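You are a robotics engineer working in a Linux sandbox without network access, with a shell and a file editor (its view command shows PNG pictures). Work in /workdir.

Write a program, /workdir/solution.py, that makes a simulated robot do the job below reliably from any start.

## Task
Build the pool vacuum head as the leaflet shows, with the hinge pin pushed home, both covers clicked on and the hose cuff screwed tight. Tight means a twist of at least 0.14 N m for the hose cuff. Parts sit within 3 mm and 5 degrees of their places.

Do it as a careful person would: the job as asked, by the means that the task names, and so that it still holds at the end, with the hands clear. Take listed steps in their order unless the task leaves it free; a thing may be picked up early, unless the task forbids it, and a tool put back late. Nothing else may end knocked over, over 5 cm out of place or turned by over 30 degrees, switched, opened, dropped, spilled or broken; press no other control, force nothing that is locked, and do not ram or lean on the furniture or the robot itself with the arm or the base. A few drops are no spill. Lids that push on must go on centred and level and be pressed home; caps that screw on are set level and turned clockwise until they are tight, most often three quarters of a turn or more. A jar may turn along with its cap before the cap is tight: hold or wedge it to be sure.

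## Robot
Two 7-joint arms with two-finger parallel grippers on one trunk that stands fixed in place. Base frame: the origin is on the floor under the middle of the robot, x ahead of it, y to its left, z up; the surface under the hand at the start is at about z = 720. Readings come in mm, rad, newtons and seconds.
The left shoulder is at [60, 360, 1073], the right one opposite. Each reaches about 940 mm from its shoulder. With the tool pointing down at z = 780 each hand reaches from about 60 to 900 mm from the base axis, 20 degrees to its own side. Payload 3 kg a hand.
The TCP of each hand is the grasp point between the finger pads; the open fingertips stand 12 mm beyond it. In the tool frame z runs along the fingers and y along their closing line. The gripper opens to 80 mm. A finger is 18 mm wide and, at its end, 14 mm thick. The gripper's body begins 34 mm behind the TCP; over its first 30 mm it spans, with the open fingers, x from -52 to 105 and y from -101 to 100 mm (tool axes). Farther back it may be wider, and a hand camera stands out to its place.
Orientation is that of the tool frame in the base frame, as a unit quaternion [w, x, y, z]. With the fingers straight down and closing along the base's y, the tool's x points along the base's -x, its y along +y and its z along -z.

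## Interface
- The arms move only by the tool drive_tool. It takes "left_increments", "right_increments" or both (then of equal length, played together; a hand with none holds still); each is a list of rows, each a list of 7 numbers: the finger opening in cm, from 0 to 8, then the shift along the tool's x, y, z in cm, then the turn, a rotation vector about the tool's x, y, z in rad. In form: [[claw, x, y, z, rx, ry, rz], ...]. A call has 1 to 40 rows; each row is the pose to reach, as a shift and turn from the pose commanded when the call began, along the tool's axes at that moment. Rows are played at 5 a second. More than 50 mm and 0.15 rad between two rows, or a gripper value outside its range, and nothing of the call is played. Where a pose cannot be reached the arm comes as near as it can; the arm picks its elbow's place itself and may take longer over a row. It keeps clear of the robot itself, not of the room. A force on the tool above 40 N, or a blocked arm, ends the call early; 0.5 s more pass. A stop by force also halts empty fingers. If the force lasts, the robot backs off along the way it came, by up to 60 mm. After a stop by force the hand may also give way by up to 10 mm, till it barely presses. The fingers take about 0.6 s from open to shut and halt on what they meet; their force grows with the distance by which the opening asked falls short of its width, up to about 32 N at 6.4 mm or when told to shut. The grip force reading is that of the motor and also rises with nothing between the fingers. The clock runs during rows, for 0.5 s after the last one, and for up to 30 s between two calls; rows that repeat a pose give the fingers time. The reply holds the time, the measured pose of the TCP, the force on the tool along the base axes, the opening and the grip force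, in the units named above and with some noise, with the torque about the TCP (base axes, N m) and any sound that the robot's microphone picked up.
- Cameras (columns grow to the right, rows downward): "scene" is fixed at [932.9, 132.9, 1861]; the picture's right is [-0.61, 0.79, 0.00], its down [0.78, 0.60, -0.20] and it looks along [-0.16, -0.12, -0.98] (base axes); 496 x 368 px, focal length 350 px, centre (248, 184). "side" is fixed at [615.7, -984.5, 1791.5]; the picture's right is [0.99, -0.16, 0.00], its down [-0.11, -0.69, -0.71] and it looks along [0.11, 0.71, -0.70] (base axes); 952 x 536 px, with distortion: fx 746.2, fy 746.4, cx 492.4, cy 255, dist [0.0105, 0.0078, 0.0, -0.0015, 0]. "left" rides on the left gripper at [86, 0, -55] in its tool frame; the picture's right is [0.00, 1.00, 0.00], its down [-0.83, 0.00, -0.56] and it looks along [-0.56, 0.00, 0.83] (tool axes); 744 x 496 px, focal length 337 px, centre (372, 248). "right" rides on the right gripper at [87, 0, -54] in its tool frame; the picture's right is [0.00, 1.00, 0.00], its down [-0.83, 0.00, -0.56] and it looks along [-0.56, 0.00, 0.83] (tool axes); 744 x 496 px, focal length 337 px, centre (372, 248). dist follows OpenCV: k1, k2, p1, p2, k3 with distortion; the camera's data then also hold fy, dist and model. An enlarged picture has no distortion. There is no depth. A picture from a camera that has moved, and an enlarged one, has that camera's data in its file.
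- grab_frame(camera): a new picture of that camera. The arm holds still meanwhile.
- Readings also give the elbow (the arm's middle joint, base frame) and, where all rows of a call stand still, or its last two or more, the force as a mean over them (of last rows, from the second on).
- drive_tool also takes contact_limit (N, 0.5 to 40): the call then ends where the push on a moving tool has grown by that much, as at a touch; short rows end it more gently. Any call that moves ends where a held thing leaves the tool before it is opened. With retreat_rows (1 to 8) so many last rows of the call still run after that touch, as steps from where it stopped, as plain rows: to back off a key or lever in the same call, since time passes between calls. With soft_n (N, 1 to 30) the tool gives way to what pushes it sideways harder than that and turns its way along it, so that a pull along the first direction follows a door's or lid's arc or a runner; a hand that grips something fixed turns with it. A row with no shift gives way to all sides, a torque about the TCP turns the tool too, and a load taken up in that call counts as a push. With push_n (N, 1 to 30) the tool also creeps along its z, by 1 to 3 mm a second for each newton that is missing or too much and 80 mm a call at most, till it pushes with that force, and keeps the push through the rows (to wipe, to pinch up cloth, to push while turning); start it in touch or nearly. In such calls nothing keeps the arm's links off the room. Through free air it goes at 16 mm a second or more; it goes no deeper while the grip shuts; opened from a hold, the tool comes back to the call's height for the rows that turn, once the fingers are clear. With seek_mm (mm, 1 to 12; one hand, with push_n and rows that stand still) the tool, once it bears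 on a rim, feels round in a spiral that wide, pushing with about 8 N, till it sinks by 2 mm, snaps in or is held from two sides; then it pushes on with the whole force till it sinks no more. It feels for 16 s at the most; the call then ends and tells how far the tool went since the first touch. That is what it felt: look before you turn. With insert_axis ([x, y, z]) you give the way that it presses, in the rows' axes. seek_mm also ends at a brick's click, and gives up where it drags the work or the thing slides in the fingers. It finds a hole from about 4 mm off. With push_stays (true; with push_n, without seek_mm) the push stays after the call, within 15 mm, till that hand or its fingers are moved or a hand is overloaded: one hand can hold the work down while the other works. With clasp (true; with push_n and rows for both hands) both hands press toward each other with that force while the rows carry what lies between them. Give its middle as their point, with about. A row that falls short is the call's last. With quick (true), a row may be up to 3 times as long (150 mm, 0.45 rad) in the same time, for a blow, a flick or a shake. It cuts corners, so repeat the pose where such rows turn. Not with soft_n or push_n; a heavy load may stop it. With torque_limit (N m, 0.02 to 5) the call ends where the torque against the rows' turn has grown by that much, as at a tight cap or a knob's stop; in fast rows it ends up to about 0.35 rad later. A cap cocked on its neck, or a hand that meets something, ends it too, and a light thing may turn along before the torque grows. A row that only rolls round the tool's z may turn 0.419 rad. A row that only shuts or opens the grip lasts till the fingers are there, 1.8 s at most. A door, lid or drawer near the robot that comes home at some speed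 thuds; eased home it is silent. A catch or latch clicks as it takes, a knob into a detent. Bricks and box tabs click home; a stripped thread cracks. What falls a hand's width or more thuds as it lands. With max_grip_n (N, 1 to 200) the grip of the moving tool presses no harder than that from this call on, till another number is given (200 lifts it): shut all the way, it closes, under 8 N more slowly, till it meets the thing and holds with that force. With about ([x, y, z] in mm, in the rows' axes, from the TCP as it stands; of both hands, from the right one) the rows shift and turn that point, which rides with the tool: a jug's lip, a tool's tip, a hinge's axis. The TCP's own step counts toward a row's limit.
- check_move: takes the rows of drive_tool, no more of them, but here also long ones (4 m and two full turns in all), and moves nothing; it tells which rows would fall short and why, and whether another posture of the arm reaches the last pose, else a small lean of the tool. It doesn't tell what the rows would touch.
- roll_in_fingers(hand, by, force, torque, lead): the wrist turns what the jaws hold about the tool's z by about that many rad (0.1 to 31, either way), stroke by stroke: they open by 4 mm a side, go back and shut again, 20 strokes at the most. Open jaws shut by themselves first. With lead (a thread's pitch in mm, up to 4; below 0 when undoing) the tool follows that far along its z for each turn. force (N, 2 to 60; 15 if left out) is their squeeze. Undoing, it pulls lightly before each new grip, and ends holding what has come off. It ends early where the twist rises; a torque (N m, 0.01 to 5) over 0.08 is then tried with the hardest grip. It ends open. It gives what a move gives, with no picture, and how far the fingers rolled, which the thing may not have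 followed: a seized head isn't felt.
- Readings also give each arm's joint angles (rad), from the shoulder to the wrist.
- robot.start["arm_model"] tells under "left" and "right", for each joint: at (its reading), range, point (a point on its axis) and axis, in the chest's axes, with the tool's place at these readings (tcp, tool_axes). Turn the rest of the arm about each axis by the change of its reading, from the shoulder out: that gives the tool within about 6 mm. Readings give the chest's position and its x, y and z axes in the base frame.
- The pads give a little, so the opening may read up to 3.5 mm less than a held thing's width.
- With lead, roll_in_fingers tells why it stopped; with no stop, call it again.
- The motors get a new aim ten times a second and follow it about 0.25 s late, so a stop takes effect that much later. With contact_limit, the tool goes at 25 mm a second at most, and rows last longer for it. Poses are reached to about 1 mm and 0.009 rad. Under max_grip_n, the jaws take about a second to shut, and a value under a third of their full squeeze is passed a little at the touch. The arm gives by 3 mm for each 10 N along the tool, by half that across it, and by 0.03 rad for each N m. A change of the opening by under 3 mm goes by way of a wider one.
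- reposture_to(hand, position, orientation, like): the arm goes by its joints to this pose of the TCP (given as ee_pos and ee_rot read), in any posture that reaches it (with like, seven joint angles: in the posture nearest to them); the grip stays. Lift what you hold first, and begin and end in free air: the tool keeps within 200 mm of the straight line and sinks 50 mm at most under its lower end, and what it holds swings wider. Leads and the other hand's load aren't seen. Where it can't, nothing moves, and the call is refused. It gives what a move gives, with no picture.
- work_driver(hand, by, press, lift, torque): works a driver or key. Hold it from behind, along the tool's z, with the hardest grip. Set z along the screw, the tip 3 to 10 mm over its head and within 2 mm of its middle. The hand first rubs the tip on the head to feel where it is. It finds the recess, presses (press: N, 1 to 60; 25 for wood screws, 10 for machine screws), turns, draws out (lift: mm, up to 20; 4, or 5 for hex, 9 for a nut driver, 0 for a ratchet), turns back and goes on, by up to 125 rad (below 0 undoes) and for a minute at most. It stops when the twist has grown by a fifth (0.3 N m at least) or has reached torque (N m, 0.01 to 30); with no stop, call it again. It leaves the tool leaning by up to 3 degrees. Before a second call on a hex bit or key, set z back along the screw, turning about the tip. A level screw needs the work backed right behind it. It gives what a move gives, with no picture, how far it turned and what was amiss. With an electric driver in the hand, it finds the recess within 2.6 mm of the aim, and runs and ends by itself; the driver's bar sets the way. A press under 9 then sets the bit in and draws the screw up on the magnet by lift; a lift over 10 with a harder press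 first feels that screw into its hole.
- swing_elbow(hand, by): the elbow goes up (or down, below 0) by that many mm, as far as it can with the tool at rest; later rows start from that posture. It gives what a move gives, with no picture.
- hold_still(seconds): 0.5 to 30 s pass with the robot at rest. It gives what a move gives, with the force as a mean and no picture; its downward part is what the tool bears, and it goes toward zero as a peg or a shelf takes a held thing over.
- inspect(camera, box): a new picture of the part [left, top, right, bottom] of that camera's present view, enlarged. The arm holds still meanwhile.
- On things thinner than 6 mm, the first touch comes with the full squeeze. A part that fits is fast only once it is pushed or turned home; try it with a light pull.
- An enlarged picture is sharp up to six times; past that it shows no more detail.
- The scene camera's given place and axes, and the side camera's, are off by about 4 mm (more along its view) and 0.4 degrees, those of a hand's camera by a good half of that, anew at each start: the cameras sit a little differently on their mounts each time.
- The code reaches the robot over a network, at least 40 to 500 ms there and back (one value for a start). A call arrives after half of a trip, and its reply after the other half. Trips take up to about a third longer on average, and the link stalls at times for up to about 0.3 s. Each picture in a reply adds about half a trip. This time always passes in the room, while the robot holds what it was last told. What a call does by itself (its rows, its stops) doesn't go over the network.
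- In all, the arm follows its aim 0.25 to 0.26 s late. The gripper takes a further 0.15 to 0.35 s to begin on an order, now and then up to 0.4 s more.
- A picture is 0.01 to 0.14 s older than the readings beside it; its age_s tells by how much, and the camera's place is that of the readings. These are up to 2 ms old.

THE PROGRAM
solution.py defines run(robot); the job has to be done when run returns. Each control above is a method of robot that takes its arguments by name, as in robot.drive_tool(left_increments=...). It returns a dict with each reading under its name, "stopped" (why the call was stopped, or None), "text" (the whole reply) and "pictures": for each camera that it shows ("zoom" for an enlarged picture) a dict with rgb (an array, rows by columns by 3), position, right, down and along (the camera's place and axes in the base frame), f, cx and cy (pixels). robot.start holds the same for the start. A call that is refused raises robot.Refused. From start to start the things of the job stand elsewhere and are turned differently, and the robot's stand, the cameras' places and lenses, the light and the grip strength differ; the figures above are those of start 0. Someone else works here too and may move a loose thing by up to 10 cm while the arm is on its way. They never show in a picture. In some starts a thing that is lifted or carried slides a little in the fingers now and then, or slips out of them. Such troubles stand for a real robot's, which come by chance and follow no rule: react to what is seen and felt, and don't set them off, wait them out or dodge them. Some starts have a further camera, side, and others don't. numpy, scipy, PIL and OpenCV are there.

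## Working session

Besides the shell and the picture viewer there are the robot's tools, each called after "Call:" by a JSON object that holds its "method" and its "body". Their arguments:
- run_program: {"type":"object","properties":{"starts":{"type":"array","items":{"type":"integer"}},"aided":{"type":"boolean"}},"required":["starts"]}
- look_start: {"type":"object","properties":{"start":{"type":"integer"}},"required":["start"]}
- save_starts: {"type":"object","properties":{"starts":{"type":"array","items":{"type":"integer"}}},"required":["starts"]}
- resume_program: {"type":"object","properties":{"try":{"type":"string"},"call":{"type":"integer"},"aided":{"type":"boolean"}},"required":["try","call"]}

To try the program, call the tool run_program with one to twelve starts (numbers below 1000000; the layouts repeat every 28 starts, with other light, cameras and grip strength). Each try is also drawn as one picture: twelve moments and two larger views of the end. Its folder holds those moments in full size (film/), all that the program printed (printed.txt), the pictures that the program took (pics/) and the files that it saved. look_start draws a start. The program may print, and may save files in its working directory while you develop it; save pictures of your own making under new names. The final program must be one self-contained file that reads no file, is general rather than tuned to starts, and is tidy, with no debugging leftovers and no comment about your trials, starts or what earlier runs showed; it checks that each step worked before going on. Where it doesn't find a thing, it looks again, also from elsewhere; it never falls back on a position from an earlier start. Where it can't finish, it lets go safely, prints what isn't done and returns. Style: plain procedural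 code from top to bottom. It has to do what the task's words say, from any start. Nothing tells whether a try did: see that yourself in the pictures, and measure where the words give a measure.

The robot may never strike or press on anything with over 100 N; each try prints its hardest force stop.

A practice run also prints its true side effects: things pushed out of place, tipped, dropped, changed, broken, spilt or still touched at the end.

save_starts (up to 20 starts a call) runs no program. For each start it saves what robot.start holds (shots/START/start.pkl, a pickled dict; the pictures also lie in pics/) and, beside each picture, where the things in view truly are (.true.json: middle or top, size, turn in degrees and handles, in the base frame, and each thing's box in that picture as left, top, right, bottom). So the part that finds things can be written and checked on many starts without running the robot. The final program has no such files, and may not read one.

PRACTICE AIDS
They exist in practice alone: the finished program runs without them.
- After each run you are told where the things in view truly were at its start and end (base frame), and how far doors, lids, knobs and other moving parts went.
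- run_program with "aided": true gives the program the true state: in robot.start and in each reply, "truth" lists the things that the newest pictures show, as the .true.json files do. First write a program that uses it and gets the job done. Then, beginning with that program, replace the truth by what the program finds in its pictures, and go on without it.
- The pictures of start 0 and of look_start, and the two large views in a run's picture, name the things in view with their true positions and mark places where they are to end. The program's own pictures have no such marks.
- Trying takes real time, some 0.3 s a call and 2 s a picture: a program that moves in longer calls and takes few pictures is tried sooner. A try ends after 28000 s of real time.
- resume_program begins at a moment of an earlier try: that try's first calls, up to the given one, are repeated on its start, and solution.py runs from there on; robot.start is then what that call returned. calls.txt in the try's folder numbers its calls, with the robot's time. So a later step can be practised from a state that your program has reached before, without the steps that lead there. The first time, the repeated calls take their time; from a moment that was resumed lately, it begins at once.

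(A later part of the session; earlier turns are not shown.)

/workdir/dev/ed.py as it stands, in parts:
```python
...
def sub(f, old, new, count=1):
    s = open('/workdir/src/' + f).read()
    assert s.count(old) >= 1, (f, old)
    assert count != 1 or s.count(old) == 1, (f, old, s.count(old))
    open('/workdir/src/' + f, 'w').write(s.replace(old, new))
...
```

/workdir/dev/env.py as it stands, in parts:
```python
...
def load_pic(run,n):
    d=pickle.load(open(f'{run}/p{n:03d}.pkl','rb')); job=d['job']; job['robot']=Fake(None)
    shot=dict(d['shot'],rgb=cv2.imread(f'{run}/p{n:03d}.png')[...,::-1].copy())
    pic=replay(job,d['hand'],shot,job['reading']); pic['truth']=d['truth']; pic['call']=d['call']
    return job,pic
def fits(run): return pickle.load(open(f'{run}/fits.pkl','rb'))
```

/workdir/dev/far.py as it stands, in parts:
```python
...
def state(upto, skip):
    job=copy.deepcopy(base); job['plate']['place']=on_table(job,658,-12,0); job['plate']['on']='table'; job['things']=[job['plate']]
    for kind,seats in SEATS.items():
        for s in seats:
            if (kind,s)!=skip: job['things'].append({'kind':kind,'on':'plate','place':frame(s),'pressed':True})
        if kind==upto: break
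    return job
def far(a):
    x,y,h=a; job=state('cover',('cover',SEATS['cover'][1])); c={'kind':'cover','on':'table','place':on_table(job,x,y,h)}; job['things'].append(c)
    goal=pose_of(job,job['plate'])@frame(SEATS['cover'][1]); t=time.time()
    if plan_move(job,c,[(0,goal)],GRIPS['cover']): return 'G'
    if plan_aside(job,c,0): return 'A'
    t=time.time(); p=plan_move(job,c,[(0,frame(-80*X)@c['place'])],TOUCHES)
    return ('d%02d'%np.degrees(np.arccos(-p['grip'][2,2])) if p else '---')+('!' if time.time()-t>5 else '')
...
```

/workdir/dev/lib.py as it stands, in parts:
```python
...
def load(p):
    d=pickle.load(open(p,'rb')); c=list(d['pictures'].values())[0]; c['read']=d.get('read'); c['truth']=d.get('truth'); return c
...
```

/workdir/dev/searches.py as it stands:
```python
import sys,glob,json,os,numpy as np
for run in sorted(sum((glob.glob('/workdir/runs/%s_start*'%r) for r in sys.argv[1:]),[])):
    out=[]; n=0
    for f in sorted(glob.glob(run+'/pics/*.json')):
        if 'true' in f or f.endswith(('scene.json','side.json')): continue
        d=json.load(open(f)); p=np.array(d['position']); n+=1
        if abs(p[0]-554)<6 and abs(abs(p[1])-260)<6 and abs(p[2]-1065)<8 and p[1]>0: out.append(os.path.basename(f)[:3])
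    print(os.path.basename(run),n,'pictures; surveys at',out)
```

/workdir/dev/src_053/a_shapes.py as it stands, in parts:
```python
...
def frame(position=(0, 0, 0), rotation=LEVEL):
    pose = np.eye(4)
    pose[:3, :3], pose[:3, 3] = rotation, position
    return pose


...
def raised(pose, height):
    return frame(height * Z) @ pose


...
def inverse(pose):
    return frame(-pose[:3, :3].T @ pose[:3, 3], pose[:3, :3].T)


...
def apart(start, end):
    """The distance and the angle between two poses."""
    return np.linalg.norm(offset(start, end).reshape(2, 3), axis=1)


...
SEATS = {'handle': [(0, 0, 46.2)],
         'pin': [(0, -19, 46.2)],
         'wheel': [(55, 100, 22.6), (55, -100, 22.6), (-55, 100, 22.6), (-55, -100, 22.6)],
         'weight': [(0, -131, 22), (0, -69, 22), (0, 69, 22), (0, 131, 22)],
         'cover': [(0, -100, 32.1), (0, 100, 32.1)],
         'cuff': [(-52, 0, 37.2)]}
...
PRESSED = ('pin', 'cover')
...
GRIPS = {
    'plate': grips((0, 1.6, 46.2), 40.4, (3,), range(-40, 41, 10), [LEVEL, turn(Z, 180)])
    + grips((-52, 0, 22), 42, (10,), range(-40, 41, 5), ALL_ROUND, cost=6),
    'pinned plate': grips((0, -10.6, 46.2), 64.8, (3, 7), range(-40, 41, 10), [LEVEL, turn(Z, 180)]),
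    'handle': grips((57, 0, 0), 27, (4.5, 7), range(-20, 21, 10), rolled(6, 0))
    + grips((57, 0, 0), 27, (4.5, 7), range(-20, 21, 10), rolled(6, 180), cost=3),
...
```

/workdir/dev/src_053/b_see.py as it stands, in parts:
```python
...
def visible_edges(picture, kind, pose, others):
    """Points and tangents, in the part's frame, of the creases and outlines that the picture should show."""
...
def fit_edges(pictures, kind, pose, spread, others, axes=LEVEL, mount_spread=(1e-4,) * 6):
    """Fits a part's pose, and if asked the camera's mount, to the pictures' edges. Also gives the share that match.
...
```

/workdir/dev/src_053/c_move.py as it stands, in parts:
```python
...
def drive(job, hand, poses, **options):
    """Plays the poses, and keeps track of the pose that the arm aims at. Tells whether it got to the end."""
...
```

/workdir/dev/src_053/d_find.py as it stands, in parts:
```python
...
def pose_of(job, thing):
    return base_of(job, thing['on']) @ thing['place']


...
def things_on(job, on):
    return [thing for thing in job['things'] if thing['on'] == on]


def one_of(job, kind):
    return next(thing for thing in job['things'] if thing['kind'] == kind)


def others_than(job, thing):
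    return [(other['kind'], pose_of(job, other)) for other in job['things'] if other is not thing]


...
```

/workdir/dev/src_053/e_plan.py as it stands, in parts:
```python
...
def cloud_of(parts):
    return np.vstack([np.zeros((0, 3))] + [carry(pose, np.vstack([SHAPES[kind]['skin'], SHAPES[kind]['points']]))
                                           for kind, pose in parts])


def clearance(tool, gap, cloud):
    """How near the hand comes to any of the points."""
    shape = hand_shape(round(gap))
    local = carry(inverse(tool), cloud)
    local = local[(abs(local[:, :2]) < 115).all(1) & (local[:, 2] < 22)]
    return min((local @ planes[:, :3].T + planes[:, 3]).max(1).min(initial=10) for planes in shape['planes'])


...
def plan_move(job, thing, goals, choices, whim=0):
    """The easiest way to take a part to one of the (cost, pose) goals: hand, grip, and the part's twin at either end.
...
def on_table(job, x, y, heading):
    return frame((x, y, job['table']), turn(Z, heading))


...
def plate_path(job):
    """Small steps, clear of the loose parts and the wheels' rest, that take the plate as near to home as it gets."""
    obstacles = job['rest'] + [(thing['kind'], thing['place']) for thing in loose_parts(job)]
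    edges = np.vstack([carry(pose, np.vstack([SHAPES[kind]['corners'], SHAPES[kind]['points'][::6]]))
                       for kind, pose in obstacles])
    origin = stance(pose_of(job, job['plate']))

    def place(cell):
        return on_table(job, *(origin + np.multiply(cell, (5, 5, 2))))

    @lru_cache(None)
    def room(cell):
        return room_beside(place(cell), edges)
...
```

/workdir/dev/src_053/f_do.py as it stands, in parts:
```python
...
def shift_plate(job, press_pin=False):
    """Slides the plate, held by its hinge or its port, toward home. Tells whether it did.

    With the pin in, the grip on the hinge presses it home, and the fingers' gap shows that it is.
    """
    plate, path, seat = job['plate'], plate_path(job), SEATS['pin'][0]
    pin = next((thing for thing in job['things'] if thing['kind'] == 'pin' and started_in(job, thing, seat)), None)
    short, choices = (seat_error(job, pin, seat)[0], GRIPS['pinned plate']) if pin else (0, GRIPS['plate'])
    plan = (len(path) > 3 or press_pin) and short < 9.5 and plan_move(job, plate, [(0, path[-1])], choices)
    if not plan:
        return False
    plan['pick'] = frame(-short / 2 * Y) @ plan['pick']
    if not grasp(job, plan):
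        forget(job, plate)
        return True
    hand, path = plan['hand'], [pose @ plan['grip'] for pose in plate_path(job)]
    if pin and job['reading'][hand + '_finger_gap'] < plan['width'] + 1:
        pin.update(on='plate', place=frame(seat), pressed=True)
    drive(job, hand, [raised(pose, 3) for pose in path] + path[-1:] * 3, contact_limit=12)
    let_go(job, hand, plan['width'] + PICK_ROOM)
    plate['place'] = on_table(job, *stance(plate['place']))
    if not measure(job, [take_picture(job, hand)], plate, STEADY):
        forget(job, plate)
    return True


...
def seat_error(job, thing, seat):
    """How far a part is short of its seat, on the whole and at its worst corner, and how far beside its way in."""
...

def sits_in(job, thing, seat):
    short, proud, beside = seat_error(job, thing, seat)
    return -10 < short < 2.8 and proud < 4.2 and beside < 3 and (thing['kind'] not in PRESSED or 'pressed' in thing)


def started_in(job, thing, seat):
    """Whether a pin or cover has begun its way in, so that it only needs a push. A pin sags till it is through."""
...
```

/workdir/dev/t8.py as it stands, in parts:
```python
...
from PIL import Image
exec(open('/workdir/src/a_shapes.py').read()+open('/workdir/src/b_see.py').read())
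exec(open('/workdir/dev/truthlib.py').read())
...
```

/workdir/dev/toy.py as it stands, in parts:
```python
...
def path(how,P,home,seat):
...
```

```bash
cd /workdir && wc -c runs/053_start*/printed.txt | tail -1; python dev/searches.py 053; cat dev/truthlib.py | head -30; cat > dev/pincreep.py <<'E'
import pickle,glob,sys,numpy as np
for run in sys.argv[1:]:
    out=[];last=None
    for f in sorted(glob.glob(run+'/p*.pkl')):
        d=pickle.load(open(f,'rb')); T={t['name']:t for t in d['truth'] or []}
        if 'hinge pin' in T and 'vacuum head plate' in T:
            p,q=T['vacuum head plate'],T['hinge pin']
            if last is None and run==sys.argv[1]: print(q); last=0
            v=np.array(q['centre'])-p['centre']
            if np.linalg.norm(v[:2])<25:
                s=round(float(np.linalg.norm(v[:2])),1)
                if not out or abs(s-out[-1][1])>0.35: out.append((d['call'],s,round(float(v[2]),1)))
    print(run,out)
E
python dev/pincreep.py runs/050_* runs/051_* runs/052_* runs/047_* runs/048_* runs/045_*
```

```text
0 total
053_start2123 114 pictures; surveys at ['002']
053_start2124 160 pictures; surveys at ['002', '130', '210', '346', '425', '448']
053_start2125 128 pictures; surveys at ['003', '235']
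053_start2126 117 pictures; surveys at ['002']
053_start2127 129 pictures; surveys at ['004', '194']
053_start2128 115 pictures; surveys at ['002']
053_start2129 131 pictures; surveys at ['002', '347']
053_start2130 159 pictures; surveys at ['002', '193', '225', '363']
053_start2131 160 pictures; surveys at ['003', '058']
053_start2132 116 pictures; surveys at ['002']
053_start2133 124 pictures; surveys at ['003', '237']
053_start2134 121 pictures; surveys at ['002', '208']
import json
KIND={'vacuum head plate':'plate','pole handle':'handle','hinge pin':'pin','vacuum head wheel':'wheel','ballast weight':'weight','wheel cover':'cover','hose cuff':'cuff'}
def true_pose(t):
    k=KIND[t['name']]; T=frame(t['centre'],turn(Z,t['yaw']+90))
    off={'plate':(0,0,-29),'handle':(-58.5,0,0),'pin':(0,-5.5,0),'cover':(0,0,-10.5),'cuff':(0,0,-28)}.get(k,(0,0,0))
    return k,T@frame(off)
def start_truth(s):
    th={}
    for c in ['scene','left','right','side']:
        try: j=json.load(open(f'/workdir/shots/{s}/pics/000_{c}.true.json'))
        except: continue
        for t in j['things']:
            if t['name'] in KIND: th[(t['name'],tuple(t['centre']))]=t
    return [true_pose(t) for t in th.values()]
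{'name': 'hinge pin', 'centre': [586.0, -208.0, 730.0], 'size': [59.0, 20.0, 21.0], 'yaw': -92.0, 'tilt': 18, 'foot_top_z': [717.0, 743.0]}
runs/050_start2114 [(79, 17.8, 16.0), (96, 13.0, 17.0), (116, 14.0, 17.0), (399, 15.1, 17.0)]
runs/051_start2114 [(81, 14.3, 16.0), (340, 15.0, 16.0), (361, 14.0, 16.0), (374, 15.0, 16.0)]
runs/052_start2112 [(81, 21.0, 16.0), (85, 22.0, 16.0), (96, 13.0, 17.0), (115, 14.0, 17.0), (360, 15.0, 17.0), (374, 14.0, 17.0), (385, 15.0, 17.0)]
runs/052_start2116 [(76, 13.2, 16.0), (110, 14.0, 17.0)]
runs/052_start2120 [(78, 13.9, 16.0), (82, 14.9, 17.0), (95, 13.0, 17.0), (111, 14.0, 17.0), (130, 13.0, 17.0), (149, 14.0, 17.0), (342, 15.0, 17.0), (349, 14.0, 17.0), (356, 15.0, 16.0), (371, 14.0, 16.0)]
runs/047_start2099 [(7, 14.0, 17.0)]
runs/048_start2109 [(7, 14.0, 17.0), (279, 13.0, 17.0), (286, 14.0, 17.0)]
runs/045_start2088 [(76, 13.0, 17.0), (80, 14.0, 17.0), (91, 13.0, 17.0), (110, 14.0, 17.0), (131, 13.0, 17.0), (203, 14.0, 17.0), (311, 13.0, 17.0), (345, 14.0, 17.0)]
runs/045_start2089 [(77, 14.0, 17.0), (81, 15.0, 17.0), (92, 14.0, 17.0), (225, 15.0, 17.0), (262, 14.0, 17.0), (304, 15.0, 17.0), (327, 14.0, 17.0), (377, 15.0, 17.0), (398, 14.0, 17.0), (419, 15.0, 17.0), (426, 14.0, 17.0), (433, 15.0, 17.0), (446, 14.0, 17.0)]
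runs/045_start2093 [(76, 14.0, 16.0), (415, 15.0, 17.0)]
runs/045_start2098 [(89, 14.1, 16.0), (116, 13.4, 17.0), (127, 14.0, 17.0), (398, 15.0, 17.0), (418, 14.0, 17.0), (439, 15.0, 17.0), (453, 14.0, 17.0), (466, 15.0, 17.0)]
```

```bash
cd /workdir && cat > dev/pinlog.py <<'E'
import sys,re
for run in sys.argv[1:]:
    try: L=open(run+'/log.txt').read().split('\n')
    except: continue
    out=[];inpin=False;t=0
    for l in L:
        if '> install' in l: inpin="'pin'" in l
        m=re.search(r'c\d+ t(\d+) .*gap ([\d.]+)',l)
        if m:
            t=m[1]
            if 62<float(m[2])<69 and (not out or not out[-1].startswith('G')): out.append('G%s'%m[2])
            if inpin and re.search('snap|click',l): out.append('SNAP')
        m=re.search(r'p\[([\d, ]+)\] pin plate OK.*place \[(.*?)\]',l)
        if m: v=list(map(float,m[2].split())); out.append('t%s:%.1f/%.1f%s'%(t,v[1],v[2],'' if ',' in m[1] else '(1)'))
    print(run[5:],' '.join(out))
E
python dev/pinlog.py runs/04[1357]* runs/05[012]*; grep -n "install ('pin'" -A62 runs/051_start2114/log.txt | sed 's/^[0-9]*- *//' | cut -c1-190 | tail -42
```

```text
041_start2063 t198:-19.1/45.7(1) G64.2 t576:-19.4/46.1 t806:-20.3/46.1
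041_start2064 t201:-19.0/45.5(1) G64.4 t537:-19.3/46.0 t776:-19.3/46.0
041_start2065 t186:-19.4/46.0(1) G64.4 t498:-19.4/46.1 t776:-20.6/45.9
041_start2066 t180:-19.2/45.4(1) G64.5 t463:-19.3/46.1 t675:-20.7/45.9
041_start2067 t188:-19.4/45.4(1) G64.4 t284:-18.8/45.8 G62.8 t624:-19.5/45.7 t853:-20.4/45.7
041_start2068 t196:-19.1/45.2(1) G64.1 t488:-19.4/46.0 t701:-21.3/45.8
041_start2069 t182:-18.6/45.0(1) G64.5 t514:-19.2/46.2 t730:-20.2/46.1
041_start2070 t206:-18.9/45.5(1) G64.2 t317:-19.0/46.0 G64.2 t606:-19.1/45.8 G62.5 t739:-19.4/45.8 t980:-20.2/45.8
041_start2071 t190:-19.0/45.3(1) G64.4 t446:-19.5/45.9 t496:-19.4/45.6 t590:-19.3/45.5 t711:-19.6/45.3 t783:-19.6/45.2 G62.7 t895:-19.9/45.4 t1115:-20.5/45.4
041_start2072 t184:-19.6/45.6(1) G64.1 t493:-19.3/46.0 t717:-19.6/45.9
041_start2073 t261:-19.4/44.9(1) G64.3 t498:-19.1/45.9 G63.0 t671:-19.4/45.9 G62.5 t852:-19.6/45.8 t1156:-20.2/45.7
041_start2074 t214:-20.8/45.5(1) G64.3 t560:-19.2/46.0 t800:-19.5/46.0
043_start2075 t219:-19.7/45.6(1) G64.4 t473:-19.6/45.8 t545:-19.8/45.7 G62.7 t694:-19.8/45.7 t796:-20.0/45.5 t860:-19.9/45.5 t1133:-20.2/45.3
043_start2076 t183:-20.3/45.7(1) G64.3 t396:-19.3/45.8 G62.6 t514:-19.5/45.7 t604:-19.5/45.9 t832:-20.3/45.9
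043_start2077 t192:-19.4/45.5(1) G64.1 t415:-19.6/45.7 t462:-19.5/45.4 G62.9 t551:-19.7/45.5 t645:-20.0/45.4 t877:-20.3/45.3
043_start2078 t184:-19.7/46.1(1) G64.2 t413:-19.1/45.9 G62.5 t574:-19.5/45.9 G62.7 t628:-19.5/46.0 t848:-19.9/45.9
043_start2079 t276:-19.0/45.8(1) G64.3 t385:-19.1/46.0 G62.6 t736:-19.7/45.9 G62.8 t1003:-20.2/45.4
043_start2080 t321:-27.6/45.9(1) G64.2 t455:-18.8/46.0 G62.6 t685:-19.3/45.9 G62.7 t786:-19.1/45.9 t838:-19.3/46.0 t915:-19.3/46.1 t1142:-19.6/46.2
043_start2081 t195:-19.0/45.8(1) G64.4 t471:-18.8/46.0 G62.8 t588:-19.1/45.9 t739:-19.4/45.9 t952:-19.5/46.0
043_start2082 
043_start2083 t214:-21.1/46.4(1) G64.5 t426:-19.6/45.8 t536:-19.9/45.5 G62.8 t678:-20.3/45.6 t707:-20.2/45.7 t809:-20.4/45.3 t986:-20.8/45.1
043_start2084 t183:-34.3/45.3(1) t191:-34.1/45.3(1) t194:-35.0/45.3(1) t214:-34.0/42.6(1) t223:-33.7/42.6(1) t225:-33.9/42.6(1) t247:-26.6/43.3(1) G64.2 t352:-18.9/46.0 G63.4 t621:-19.5/45.9 t832:-20.1/46.0
043_start2085 t190:-18.7/45.3(1) G64.0 t486:-20.1/45.7 t539:-20.0/45.6 t640:-20.0/45.4 t834:-20.0/45.3
043_start2086 t207:-19.2/46.0(1) G64.4 t547:-19.3/45.9 t782:-19.9/45.9
045_start2088 t138:-19.0/45.5(1) G64.3 t446:-19.2/46.0 t652:-19.5/46.3
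045_start2089 t149:-19.6/46.0(1) G64.1 t238:-19.1/45.8 G62.4 t560:-19.8/45.7 t653:-19.8/45.6 t841:-20.3/45.4
045_start2093 t157:-19.9/45.8(1) G63.9 t479:-19.3/46.0 t575:-19.6/45.8 t817:-19.7/45.7
045_start2098 t176:-20.1/45.9(1) G64.6 t501:-19.5/45.9 G63.3 t556:-19.5/45.8 G62.7 t673:-19.8/45.6 t893:-20.2/45.3
047_start2099 t541:-19.7/46.2 t561:-19.7/45.9 t616:-19.3/45.7 t793:-19.4/45.8
050_start2114 t150:-23.1/45.4(1) G64.2 t423:-19.7/45.8 t546:-19.8/45.7 t722:-20.1/45.7
051_start2114 t173:-20.1/46.1(1) G64.2 t451:-19.6/45.9 t465:-19.5/45.7 t665:-20.2/45.6
052_start2112 t189:-26.8/45.5(1) G64.1 t527:-19.5/46.0 t593:-19.5/45.9 t832:-19.9/45.7
052_start2116 t172:-19.0/45.8(1) G64.2 t299:-19.0/45.9 t523:-19.0/45.5 G62.5 t696:-19.4/45.5 t759:-19.4/45.6 t1013:-19.6/46.0
052_start2120 t158:-19.4/45.6(1) G64.3 t464:-19.2/46.1 t690:-20.1/45.9
> grasp 
plan wheel [ 839.3 -248.2  746.2] right cost 6.8 grip [  0.   0. -19.   0.   0.   0.]
c99 t214 l 17 [451.6, 420.6, 1001.8] gap 79.2 F [0.6, 0.7, -0.4] Tz -0.01   
c100 t218 r 15 [838.0, -247.7, 858.0] gap 34.2 F [-0.2, -0.4, 0.2] Tz 0.0   
p[35] wheel table OK share 0.84* col 1.00 moved [ 0.7 -1.1  1.4  2.2  0.   4.6]  true_err [-0.6  0.1 -0.4]
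c102 t220 r 4 [838.7, -250.7, 790.5] gap 34.2 F [-0.1, -0.4, -0.4] Tz 0.02   
p[36] wheel table OK share 0.84* col 1.00 moved [ 0.2 -0.4 -0.3 -1.  -0.  -0.4]  true_err [-0.3 -0.2 -0.6]
c104 t221 r 3 [838.1, -250.5, 791.6] gap 34.2 F [0.0, -0.1, 0.4] Tz -0.01   
c105 t223 r 3 [838.8, -250.5, 764.6] gap 34.2 F [0.0, -0.2, 0.2] Tz 0.02 {'contact_limit': 5}  
c106 t225 r 4 [838.8, -250.5, 764.7] gap 19.0 F [-0.5, 0.3, 0.5] Tz 0.03   
< grasp True
> put_in 
c107 t226 r 5 [838.2, -250.5, 782.1] gap 19.0 F [0.3, 0.2, -0.1] Tz 0.01   
c108 t231 r 22 [714.2, 85.8, 814.7] gap 19.0 F [-0.1, 0.4, -0.7] Tz -0.01   
> line_up 
p[37] plate table OK share 0.91* col 0.99 moved [ 0.4 -0.7 -0.4 -0.1  0.  -0. ]  true_err [-0.2 -0.9 -0.3]
p[37] wheel right OK share 0.93* col 1.00 moved [ 0.1 -0.3  0.1  0.1  0.   0. ]  true_err [-0.4 -0.6 -0.5]
c110 t233 r 3 [712.2, 85.3, 792.2] gap 19.0 F [-0.1, -0.2, 0.5] Tz -0.01 {'contact_limit': 4}  
p[38] plate table OK share 0.94* col 0.98 moved [ 0.2 -0.1 -0.1 -0.  -0.   0. ]  true_err [-0.1 -1.  -0.4]
p[38] wheel right OK share 0.94* col 1.00 moved [-0.  -0.3  0.1  0.   0.   0. ]  true_err [ 0.5 -0.1 -0. ]
c112 t235 r 3 [712.3, 85.4, 792.0] gap 19.0 F [0.1, -0.3, -0.1] Tz -0.01 {'contact_limit': 4}  
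< line_up True
> push_in 
c113 t238 r 13 [711.6, 85.5, 765.4] gap 19.0 F [1.8, 0.0, -0.5] Tz 0.01 {'contact_limit': 4}  
p[39] plate table OK share 0.96* col 1.00 moved [-0.7 -0.1 -0.1 -0.   0.   0.2]  true_err [ 0.2 -1.  -0.5]
p[39] wheel right OK share 0.92* col 1.00 moved [-0.1 -0.3  0.1  0.1 -0.  -0. ]  true_err [-0.3 -0.1 -0.9]
< push_in True
< put_in True
> leave 
c115 t240 r 4 [711.6, 85.5, 765.5] gap 27.0 F [-0.3, 0.0, -0.3] Tz 0.0   
c116 t241 r 6 [711.5, 84.4, 810.9] gap 27.0 F [-0.7, -0.1, 0.4] Tz -0.01   
c117 t243 r 3 [711.2, 84.5, 815.9] gap 69.7 F [0.3, 0.2, -0.2] Tz 0.02   
p[40] plate table OK share 0.92* col 1.00 moved [-0.3 -0.1 -0.   0.   0.  -0.1]  true_err [-0.1 -1.  -0.5]
p[40] wheel plate OK share 0.79*/0.81 col 1.00 moved [ 0.2  0.1  0.3 -0.1  0.  -0. ] place [ 55.  100.4  23.7] true_err [-1.2 -0.1 -0.1]
< leave None
< install None
> install ('wheel', (55, -100, 22.6), 0, 'real 285 s')
> grasp 
plan wheel [ 813.1 -193.9  746.2] right cost 6.1 grip [  0.   0. -19.   0.   0.   0.]
c119 t246 r 11 [812.3, -195.6, 861.6] gap 33.9 F [-0.2, -1.0, -0.2] Tz 0.01   
p[41] wheel table OK share 0.79* col 1.00 moved [ 1.6 -1.8  0.7  0.1  0.   1.2]  true_err [ 0.3  0.1 -1. ]
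c121 t248 r 4 [814.4, -194.7, 791.4] gap 33.9 F [0.7, 0.4, -0.2] Tz -0.06   
```

```bash
cd /workdir && cat > dev/pintrack.py <<'E'
exec(open('/workdir/dev/env.py').read())
import re
from multiprocessing import Pool
def one(run):
    L=open(run+'/log.txt').read().split('\n'); stage={}; cur=''
    for l in L:
        m=re.search(r"> install \('(\w+)', \(-?\d+, (-?\d+)|> (screw_tight)",l)
        if m: cur=(m[1][:2]+m[2] if m[1] else 'screw')
        if l.startswith('> inspect'): cur='insp'
        for n in re.findall(r'p\[([\d, ]+)\]',l):
            for k in n.split(','): stage[int(k)]=cur
    first=min(n for n in stage if stage[n]=='insp'); out=[]; last=''
    F=[f for f in fits(run) if f['kind']=='plate' and f['ok']]
    for n in sorted(stage):
        if n<first: continue
        P=[f['pose'] for f in F if n in f['n']]
        if not P: continue
        job,pic=load_pic(run,n); job['plate']['place']=P[0]
        pins=[t for t in job['things'] if t['kind']=='pin']
        if not pins: continue
        oth=others_than(job,pins[0]); T=P[0]@frame((0,-19.5,45.8))
        if len(visible_edges(pic,'pin',T,oth)[0])<50: continue
        p,s=fit_edges([pic],'pin',T,(.3,2,.3,.5,.5,.5),oth,P[0][:3,:3])
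        if s>0.55:
            out.append(('| %s '%stage[n] if stage[n]!=last else '')+'%.1f'%(-18.5-(inverse(P[0])@p)[1,3])); last=stage[n]
    return run[5:]+' '+' '.join(out)
if __name__=='__main__':
    with Pool(os.cpu_count()) as Q:
        for r in Q.imap(one,[r for r in sys.argv[1:] if os.path.exists(r+'/p050.png')]): print(r,flush=True)
E
timeout 550 python dev/pintrack.py runs/05[012]* runs/041_start206[568] runs/043_start2083 runs/045_start2089
```

```text
050_start2114 | insp 1.3 1.0 1.3 | co-100 1.6 1.6 1.6 1.9 | co100 -0.9 1.5 1.5 1.1 | cu0 1.6 1.7 1.7 1.6 1.7 1.8 | screw 1.3 1.4 1.8 1.7 1.7 | insp 1.6 1.8 1.5
051_start2114 | insp 1.1 1.1 1.0 | co-100 1.3 1.0 1.1 1.2 | cu0 1.4 1.5 1.6 1.6 | screw 1.0 1.6 1.8 1.6 1.7 | insp 1.4 1.9 1.7
052_start2112 | insp 0.4 1.4 0.9 | co-100 -0.5 0.4 1.4 0.9 1.4 1.5 1.6 | cu0 1.5 1.4 1.4 1.4 | screw 1.4 1.5 1.5 1.6 1.6 | insp 0.9 1.4 1.6
052_start2116 | insp 1.0 1.1 | co-100 1.3 1.2 1.1 | cu0 1.0 1.0 0.9 1.0 | screw 1.3 0.7 0.5 0.7 0.6 | insp 1.5 1.3 0.7
052_start2120 | insp 1.3 0.7 0.4 | co-100 1.3 0.7 0.7 0.8 | cu0 0.9 1.1 1.2 1.1 | screw 1.3 0.5 0.2 0.3 0.6 | insp 1.6 1.5 1.7
041_start2065 | insp 1.3 0.9 0.8 | co-100 1.3 1.2 1.2 1.3 | co100 -0.6 | cu0 1.3 1.3 1.2 1.4 | screw 0.8 1.4 1.7 1.8 1.9 | insp 1.8 2.2 2.0
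041_start2066 | insp 1.1 0.8 | co-100 1.7 1.2 1.4 | cu0 1.1 1.3 1.5 1.3 | screw 0.9 1.4 1.6 1.8 | insp 1.9 2.4 1.6
041_start2068 | insp 0.9 1.0 0.7 | co-100 1.2 1.1 0.8 | cu0 1.1 1.1 1.0 1.1 | screw 0.7 1.2 1.5 1.7 2.3 | insp 2.5 3.0 2.5
043_start2083 | insp 1.8 1.6 1.7 | co-100 2.5 2.5 2.5 | co100 1.5 2.1 | cu0 2.4 2.4 2.3 2.4 | screw 2.6 2.0 2.2 2.2 2.3 | insp 1.6 2.6 2.2
045_start2089 | insp 1.3 1.3 1.2 | co-100 1.7 1.7 1.9 | co100 -0.1 1.5 1.3 1.1 -0.2 | cu0 1.7 1.9 1.9 1.9 | screw 1.6 1.6 1.6 1.4 1.5 | insp 1.5 2.0 1.4
```

```bash
cd /workdir && python - <<'E'
exec(open('/workdir/dev/ed.py').read())
sub('f_do.py',"""def sits_in(job, thing, seat):
    short, proud, beside = seat_error(job, thing, seat)
    return -10 < short < 2.8 and proud < 4.2 and beside < 3 and (thing['kind'] not in PRESSED or 'pressed' in thing)
""",'''def sits_in(job, thing, seat):
    """Whether a part is home. The pin works its way out as the plate is handled, so it has the least leeway."""
    kind, (short, proud, beside) = thing['kind'], seat_error(job, thing, seat)
    return (-10 < short < (0.6 if kind == 'pin' else 2.8) and proud < 4.2 and beside < 3
            and (kind not in PRESSED or 'pressed' in thing))
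''')
sub('f_do.py',"""    drive(job, hand, [raised(pose, 3) for pose in path] + path[-1:] * 3, contact_limit=12)
""","""    if len(path) > 3:
        drive(job, hand, [raised(pose, 3) for pose in path] + path[-1:] * 3, contact_limit=12)
""")
sub('e_plan.py','''that take the plate as near to home as it gets."""
''','''that take the plate as near to home as it gets."""
    if job['tight']:   # the finished head stays where it is
        return [pose_of(job, job['plate'])]
''')
sub('a_shapes.py',"64.8, (3, 7), range","64.8, (5, 8), range")
E
cat > dev/lastpinch.py <<'E'
exec(open('/workdir/dev/far.py').read().split('def far')[0])
def one(a):
    x,y,h=a; job=state('cuff',None); job['plate']['place']=on_table(job,x,y,h); job['tight']=True
    one_of(job,'cuff')['place']=frame(SEATS['cuff'][0]-7*Z)
    p=plan_move(job,job['plate'],[(0,plate_path(job)[-1])],GRIPS['pinned plate'])
    if not p: return '-------------'
    own=cloud_of([(t['kind'],t['place']) for t in things_on(job,'plate') if t['kind']!='pin'])
    return '%s%02d z%.0f c%.1f%s'%(p['hand'][0],np.degrees(np.arccos(-p['grip'][2,2]))+.1,p['grip'][2,3],clearance(p['grip'],78.8,own),'s' if apart(p['pick'],np.eye(4))[1]>1 else ' ')
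if __name__=='__main__':
  with Pool(os.cpu_count()) as P:
    for y in (-110,-10,90):
        for h in (-20,0,20):
            xs=(600,660,720,760,800); print(y,h,' | '.join('%d:%-4s'%(x,r) for x,r in zip(xs,P.map(one,[(x,y,h) for x in xs]))),flush=True)
E
python dev/lastpinch.py; sh dev/mk.sh
```

```text
-110 -20 600:l00 z51 c3.1  | 660:l00 z51 c3.1  | 720:r00 z51 c3.1  | 760:r00 z51 c3.1  | 800:r10 z51 c1.6 
-110 0 600:r00 z51 c3.1  | 660:r00 z51 c3.1  | 720:r00 z51 c3.1  | 760:r00 z51 c3.1  | 800:r10 z51 c1.6 
-110 20 600:r00 z51 c3.1  | 660:r00 z51 c3.1  | 720:r00 z51 c3.1  | 760:r00 z51 c3.1  | 800:r10 z51 c1.6 
-10 -20 600:l00 z51 c3.1  | 660:l00 z51 c3.1  | 720:l00 z51 c3.1  | 760:l10 z51 c1.6  | 800:r10 z51 c1.6 
-10 0 600:r00 z51 c3.1  | 660:r00 z51 c3.1  | 720:r00 z51 c3.1  | 760:r10 z51 c1.6  | 800:r10 z51 c1.6 
-10 20 600:r00 z51 c3.1  | 660:r00 z51 c3.1  | 720:r00 z51 c3.1  | 760:r10 z51 c1.6  | 800:r10 z51 c1.6 
90 -20 600:l00 z51 c3.1  | 660:l00 z51 c3.1  | 720:l00 z51 c3.1  | 760:l00 z51 c3.1  | 800:l10 z51 c1.6 
90 0 600:l00 z51 c3.1  | 660:l00 z51 c3.1  | 720:l00 z51 c3.1  | 760:l00 z51 c3.1  | 800:l10 z51 c1.6 
90 20 600:r00 z51 c3.1  | 660:r00 z51 c3.1  | 720:r10 z51 c1.6  | 760:l00 z51 c3.1  | 800:l10 z51 c1.6 
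```

Call:
{"method": "run_program", "body": {"starts": [2068,2083,2132,2134], "aided": true}}

```text
start 2068: the program ran to its end; ended at 799 s after 448 calls; force stops 0; side effects: none; picture: runs/054_start2068/film.png
truly, at the start (base frame, mm): vacuum head plate middle [798.0, 46.0, 749.0], turned -83.0 degrees; pole handle middle [715.0, -174.0, 733.0], turned -99.0 degrees; hinge pin middle [594.0, -169.0, 730.0], turned -83.0 degrees; vacuum head wheel middle [841.0, -166.0, 748.0], turned -84.0 degrees; ballast weight middle [626.0, 435.0, 728.0], turned -62.0 degrees; vacuum head wheel middle [847.0, -226.0, 748.0], turned -84.0 degrees; ballast weight middle [630.0, 385.0, 728.0], turned -96.0 degrees; vacuum head wheel middle [852.0, -285.0, 748.0], turned -84.0 degrees; ballast weight middle [652.0, 322.0, 728.0], turned -94.0 degrees; vacuum head wheel middle [860.0, -345.0, 748.0], turned -84.0 degrees; ballast weight middle [633.0, 261.0, 728.0], turned -86.0 degrees; wheel cover middle [857.0, 403.0, 730.0], turned -92.0 degrees; wheel cover middle [827.0, 290.0, 730.0], turned -91.0 degrees; hose cuff middle [710.0, -297.0, 748.0], turned -116.0 degrees; wheel rest middle [849.0, -255.0, 725.0], turned -84.0 degrees
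truly, at the end (base frame, mm): vacuum head plate middle [661.0, -11.0, 749.0], turned -92.0 degrees; pole handle middle [720.0, -13.0, 766.0], turned -91.0 degrees; hinge pin middle [661.0, -25.0, 766.0], turned -92.0 degrees; vacuum head wheel middle [604.0, -110.0, 743.0], turned -92.0 degrees; ballast weight middle [664.0, 120.0, 742.0], turned -91.0 degrees; vacuum head wheel middle [609.0, 90.0, 743.0], turned -92.0 degrees; ballast weight middle [659.0, -79.0, 742.0], turned -91.0 degrees; vacuum head wheel middle [719.0, 87.0, 743.0], turned -91.0 degrees; ballast weight middle [657.0, -142.0, 742.0], turned -91.0 degrees; vacuum head wheel middle [713.0, -113.0, 743.0], turned -92.0 degrees; ballast weight middle [662.0, 59.0, 742.0], turned -92.0 degrees; wheel cover middle [664.0, 89.0, 763.0], turned -92.0 degrees; wheel cover middle [658.0, -111.0, 763.0], turned -92.0 degrees; hose cuff middle [609.0, -10.0, 778.0], turned 92.0 degrees; slotted lateral middle [761.0, -552.0, 734.0], turned -87.0 degrees; slotted lateral middle [751.0, -618.0, 734.0], turned -92.0 degrees
pictures 137 calls 448 real 967 failed fits 2 {'drops': 2, 'surveys': 3, 'inspects': 5, 'installs': 17, 'aside': 0, 'pushes': 14, 'giveup': 2, 'short': 1, 'repost': 4, 'tumbled': 2}

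start 2083: the program ran to its end; ended at 1068 s after 507 calls; force stops 0; side effects: none; picture: runs/054_start2083/film.png
truly, at the start (base frame, mm): vacuum head plate middle [772.0, 46.0, 749.0], turned -85.0 degrees; pole handle middle [651.0, -157.0, 733.0], turned -98.0 degrees; hinge pin middle [599.0, -253.0, 730.0], turned -86.0 degrees; vacuum head wheel middle [873.0, -199.0, 748.0], turned -97.0 degrees; ballast weight middle [653.0, 471.0, 728.0], turned -59.0 degrees; vacuum head wheel middle [866.0, -259.0, 748.0], turned -97.0 degrees; ballast weight middle [631.0, 360.0, 728.0], turned -80.0 degrees; vacuum head wheel middle [856.0, -318.0, 748.0], turned -97.0 degrees; ballast weight middle [604.0, 312.0, 728.0], turned -77.0 degrees; vacuum head wheel middle [851.0, -378.0, 748.0], turned -97.0 degrees; ballast weight middle [683.0, 280.0, 728.0], turned -132.0 degrees; wheel cover middle [810.0, 436.0, 730.0], turned -82.0 degrees; wheel cover middle [846.0, 302.0, 730.0], turned -80.0 degrees; hose cuff middle [694.0, -236.0, 748.0], turned -97.0 degrees; wheel rest middle [861.0, -289.0, 725.0], turned -97.0 degrees; slotted lateral middle [761.0, -552.0, 734.0], turned -87.0 degrees
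truly, at the end (base frame, mm): vacuum head plate middle [668.0, -10.0, 749.0], turned -94.0 degrees; pole handle middle [727.0, -14.0, 766.0], turned -93.0 degrees; hinge pin middle [666.0, -24.0, 766.0], turned -95.0 degrees; vacuum head wheel middle [606.0, -105.0, 743.0], turned -93.0 degrees; ballast weight middle [663.0, -79.0, 742.0], turned -94.0 degrees; vacuum head wheel middle [619.0, 93.0, 743.0], turned -94.0 degrees; ballast weight middle [676.0, 120.0, 742.0], turned -93.0 degrees; vacuum head wheel middle [716.0, -113.0, 743.0], turned -94.0 degrees; ballast weight middle [673.0, 58.0, 742.0], turned -94.0 degrees; vacuum head wheel middle [730.0, 87.0, 743.0], turned -94.0 degrees; ballast weight middle [660.0, -141.0, 742.0], turned -94.0 degrees; wheel cover middle [674.0, 90.0, 763.0], turned -94.0 degrees; wheel cover middle [661.0, -110.0, 763.0], turned -94.0 degrees; hose cuff middle [616.0, -7.0, 778.0], turned 94.0 degrees; slotted lateral middle [761.0, -552.0, 734.0], turned -87.0 degrees; slotted lateral middle [751.0, -618.0, 734.0], turned -92.0 degrees
pictures 164 calls 507 real 1198 failed fits 10 {'drops': 0, 'surveys': 4, 'inspects': 6, 'installs': 18, 'aside': 0, 'pushes': 20, 'giveup': 1, 'short': 1, 'repost': 1, 'tumbled': 3}

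start 2132: the program ran to its end; ended at 803 s after 417 calls; force stops 0; side effects: none; picture: runs/054_start2132/film.png
truly, at the start (base frame, mm): vacuum head plate middle [738.0, 51.0, 749.0], turned -86.0 degrees; pole handle middle [680.0, -199.0, 733.0], turned -82.0 degrees; hinge pin middle [630.0, -290.0, 730.0], turned -58.0 degrees; vacuum head wheel middle [829.0, -201.0, 748.0], turned -82.0 degrees; ballast weight middle [650.0, 482.0, 728.0], turned -74.0 degrees; vacuum head wheel middle [838.0, -260.0, 748.0], turned -82.0 degrees; ballast weight middle [643.0, 396.0, 728.0], turned -115.0 degrees; vacuum head wheel middle [844.0, -320.0, 748.0], turned -82.0 degrees; ballast weight middle [648.0, 313.0, 728.0], turned -77.0 degrees; vacuum head wheel middle [855.0, -379.0, 748.0], turned -82.0 degrees; ballast weight middle [681.0, 243.0, 728.0], turned -102.0 degrees; wheel cover middle [871.0, 454.0, 730.0], turned -110.0 degrees; wheel cover middle [829.0, 290.0, 730.0], turned -90.0 degrees; hose cuff middle [707.0, -320.0, 748.0], turned -111.0 degrees; wheel rest middle [841.0, -290.0, 725.0], turned -82.0 degrees; slotted lateral middle [761.0, -552.0, 734.0], turned -87.0 degrees
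truly, at the end (base frame, mm): vacuum head plate middle [663.0, -8.0, 749.0], turned -92.0 degrees; pole handle middle [721.0, -10.0, 766.0], turned -91.0 degrees; hinge pin middle [663.0, -22.0, 766.0], turned -92.0 degrees; vacuum head wheel middle [612.0, 94.0, 743.0], turned -92.0 degrees; ballast weight middle [667.0, 123.0, 742.0], turned -92.0 degrees; vacuum head wheel middle [722.0, 89.0, 743.0], turned -92.0 degrees; ballast weight middle [658.0, -139.0, 742.0], turned -92.0 degrees; vacuum head wheel middle [715.0, -109.0, 743.0], turned -92.0 degrees; ballast weight middle [661.0, -77.0, 742.0], turned -92.0 degrees; vacuum head wheel middle [605.0, -106.0, 743.0], turned -92.0 degrees; ballast weight middle [665.0, 61.0, 742.0], turned -91.0 degrees; wheel cover middle [667.0, 92.0, 763.0], turned -92.0 degrees; wheel cover middle [659.0, -108.0, 763.0], turned -92.0 degrees; hose cuff middle [611.0, -6.0, 778.0], turned 97.0 degrees; slotted lateral middle [761.0, -552.0, 734.0], turned -87.0 degrees; slotted lateral middle [751.0, -618.0, 734.0], turned -92.0 degrees
pictures 130 calls 417 real 962 failed fits 0 {'drops': 0, 'surveys': 1, 'inspects': 4, 'installs': 16, 'aside': 0, 'pushes': 16, 'giveup': 0, 'short': 0, 'repost': 2, 'tumbled': 0}

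start 2134: the program ran to its end; ended at 683 s after 389 calls; force stops 0; side effects: none; picture: runs/054_start2134/film.png
truly, at the start (base frame, mm): vacuum head plate middle [741.0, 59.0, 749.0], turned -81.0 degrees; pole handle middle [648.0, -169.0, 733.0], turned -67.0 degrees; hinge pin middle [602.0, -309.0, 730.0], turned -65.0 degrees; vacuum head wheel middle [930.0, -213.0, 748.0], turned -114.0 degrees; ballast weight middle [649.0, 430.0, 728.0], turned -75.0 degrees; vacuum head wheel middle [906.0, -268.0, 748.0], turned -114.0 degrees; ballast weight middle [629.0, 384.0, 728.0], turned -80.0 degrees; vacuum head wheel middle [880.0, -322.0, 748.0], turned -114.0 degrees; ballast weight middle [626.0, 326.0, 728.0], turned -94.0 degrees; vacuum head wheel middle [858.0, -378.0, 748.0], turned -114.0 degrees; ballast weight middle [611.0, 279.0, 728.0], turned -90.0 degrees; wheel cover middle [811.0, 455.0, 730.0], turned -103.0 degrees; wheel cover middle [807.0, 296.0, 730.0], turned -90.0 degrees; hose cuff middle [694.0, -256.0, 748.0], turned -106.0 degrees; wheel rest middle [893.0, -295.0, 725.0], turned -114.0 degrees; slotted lateral middle [761.0, -552.0, 734.0], turned -87.0 degrees
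truly, at the end (base frame, mm): vacuum head plate middle [668.0, -6.0, 749.0], turned -93.0 degrees; pole handle middle [726.0, -8.0, 766.0], turned -93.0 degrees; hinge pin middle [667.0, -20.0, 766.0], turned -92.0 degrees; vacuum head wheel middle [608.0, -102.0, 743.0], turned 87.0 degrees; ballast weight middle [664.0, -74.0, 742.0], turned -93.0 degrees; vacuum head wheel middle [617.0, 97.0, 743.0], turned -93.0 degrees; ballast weight middle [673.0, 125.0, 742.0], turned -93.0 degrees; vacuum head wheel middle [717.0, -108.0, 743.0], turned -92.0 degrees; ballast weight middle [670.0, 63.0, 742.0], turned -93.0 degrees; vacuum head wheel middle [728.0, 92.0, 743.0], turned -93.0 degrees; ballast weight middle [661.0, -136.0, 742.0], turned -93.0 degrees; wheel cover middle [663.0, -106.0, 763.0], turned -93.0 degrees; wheel cover middle [673.0, 94.0, 763.0], turned -93.0 degrees; hose cuff middle [616.0, -3.0, 778.0], turned 86.0 degrees; slotted lateral middle [761.0, -552.0, 734.0], turned -87.0 degrees; slotted lateral middle [751.0, -618.0, 734.0], turned -92.0 degrees
pictures 118 calls 389 real 860 failed fits 0 {'drops': 0, 'surveys': 1, 'inspects': 3, 'installs': 15, 'aside': 0, 'pushes': 14, 'giveup': 0, 'short': 1, 'repost': 1, 'tumbled': 0}
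```

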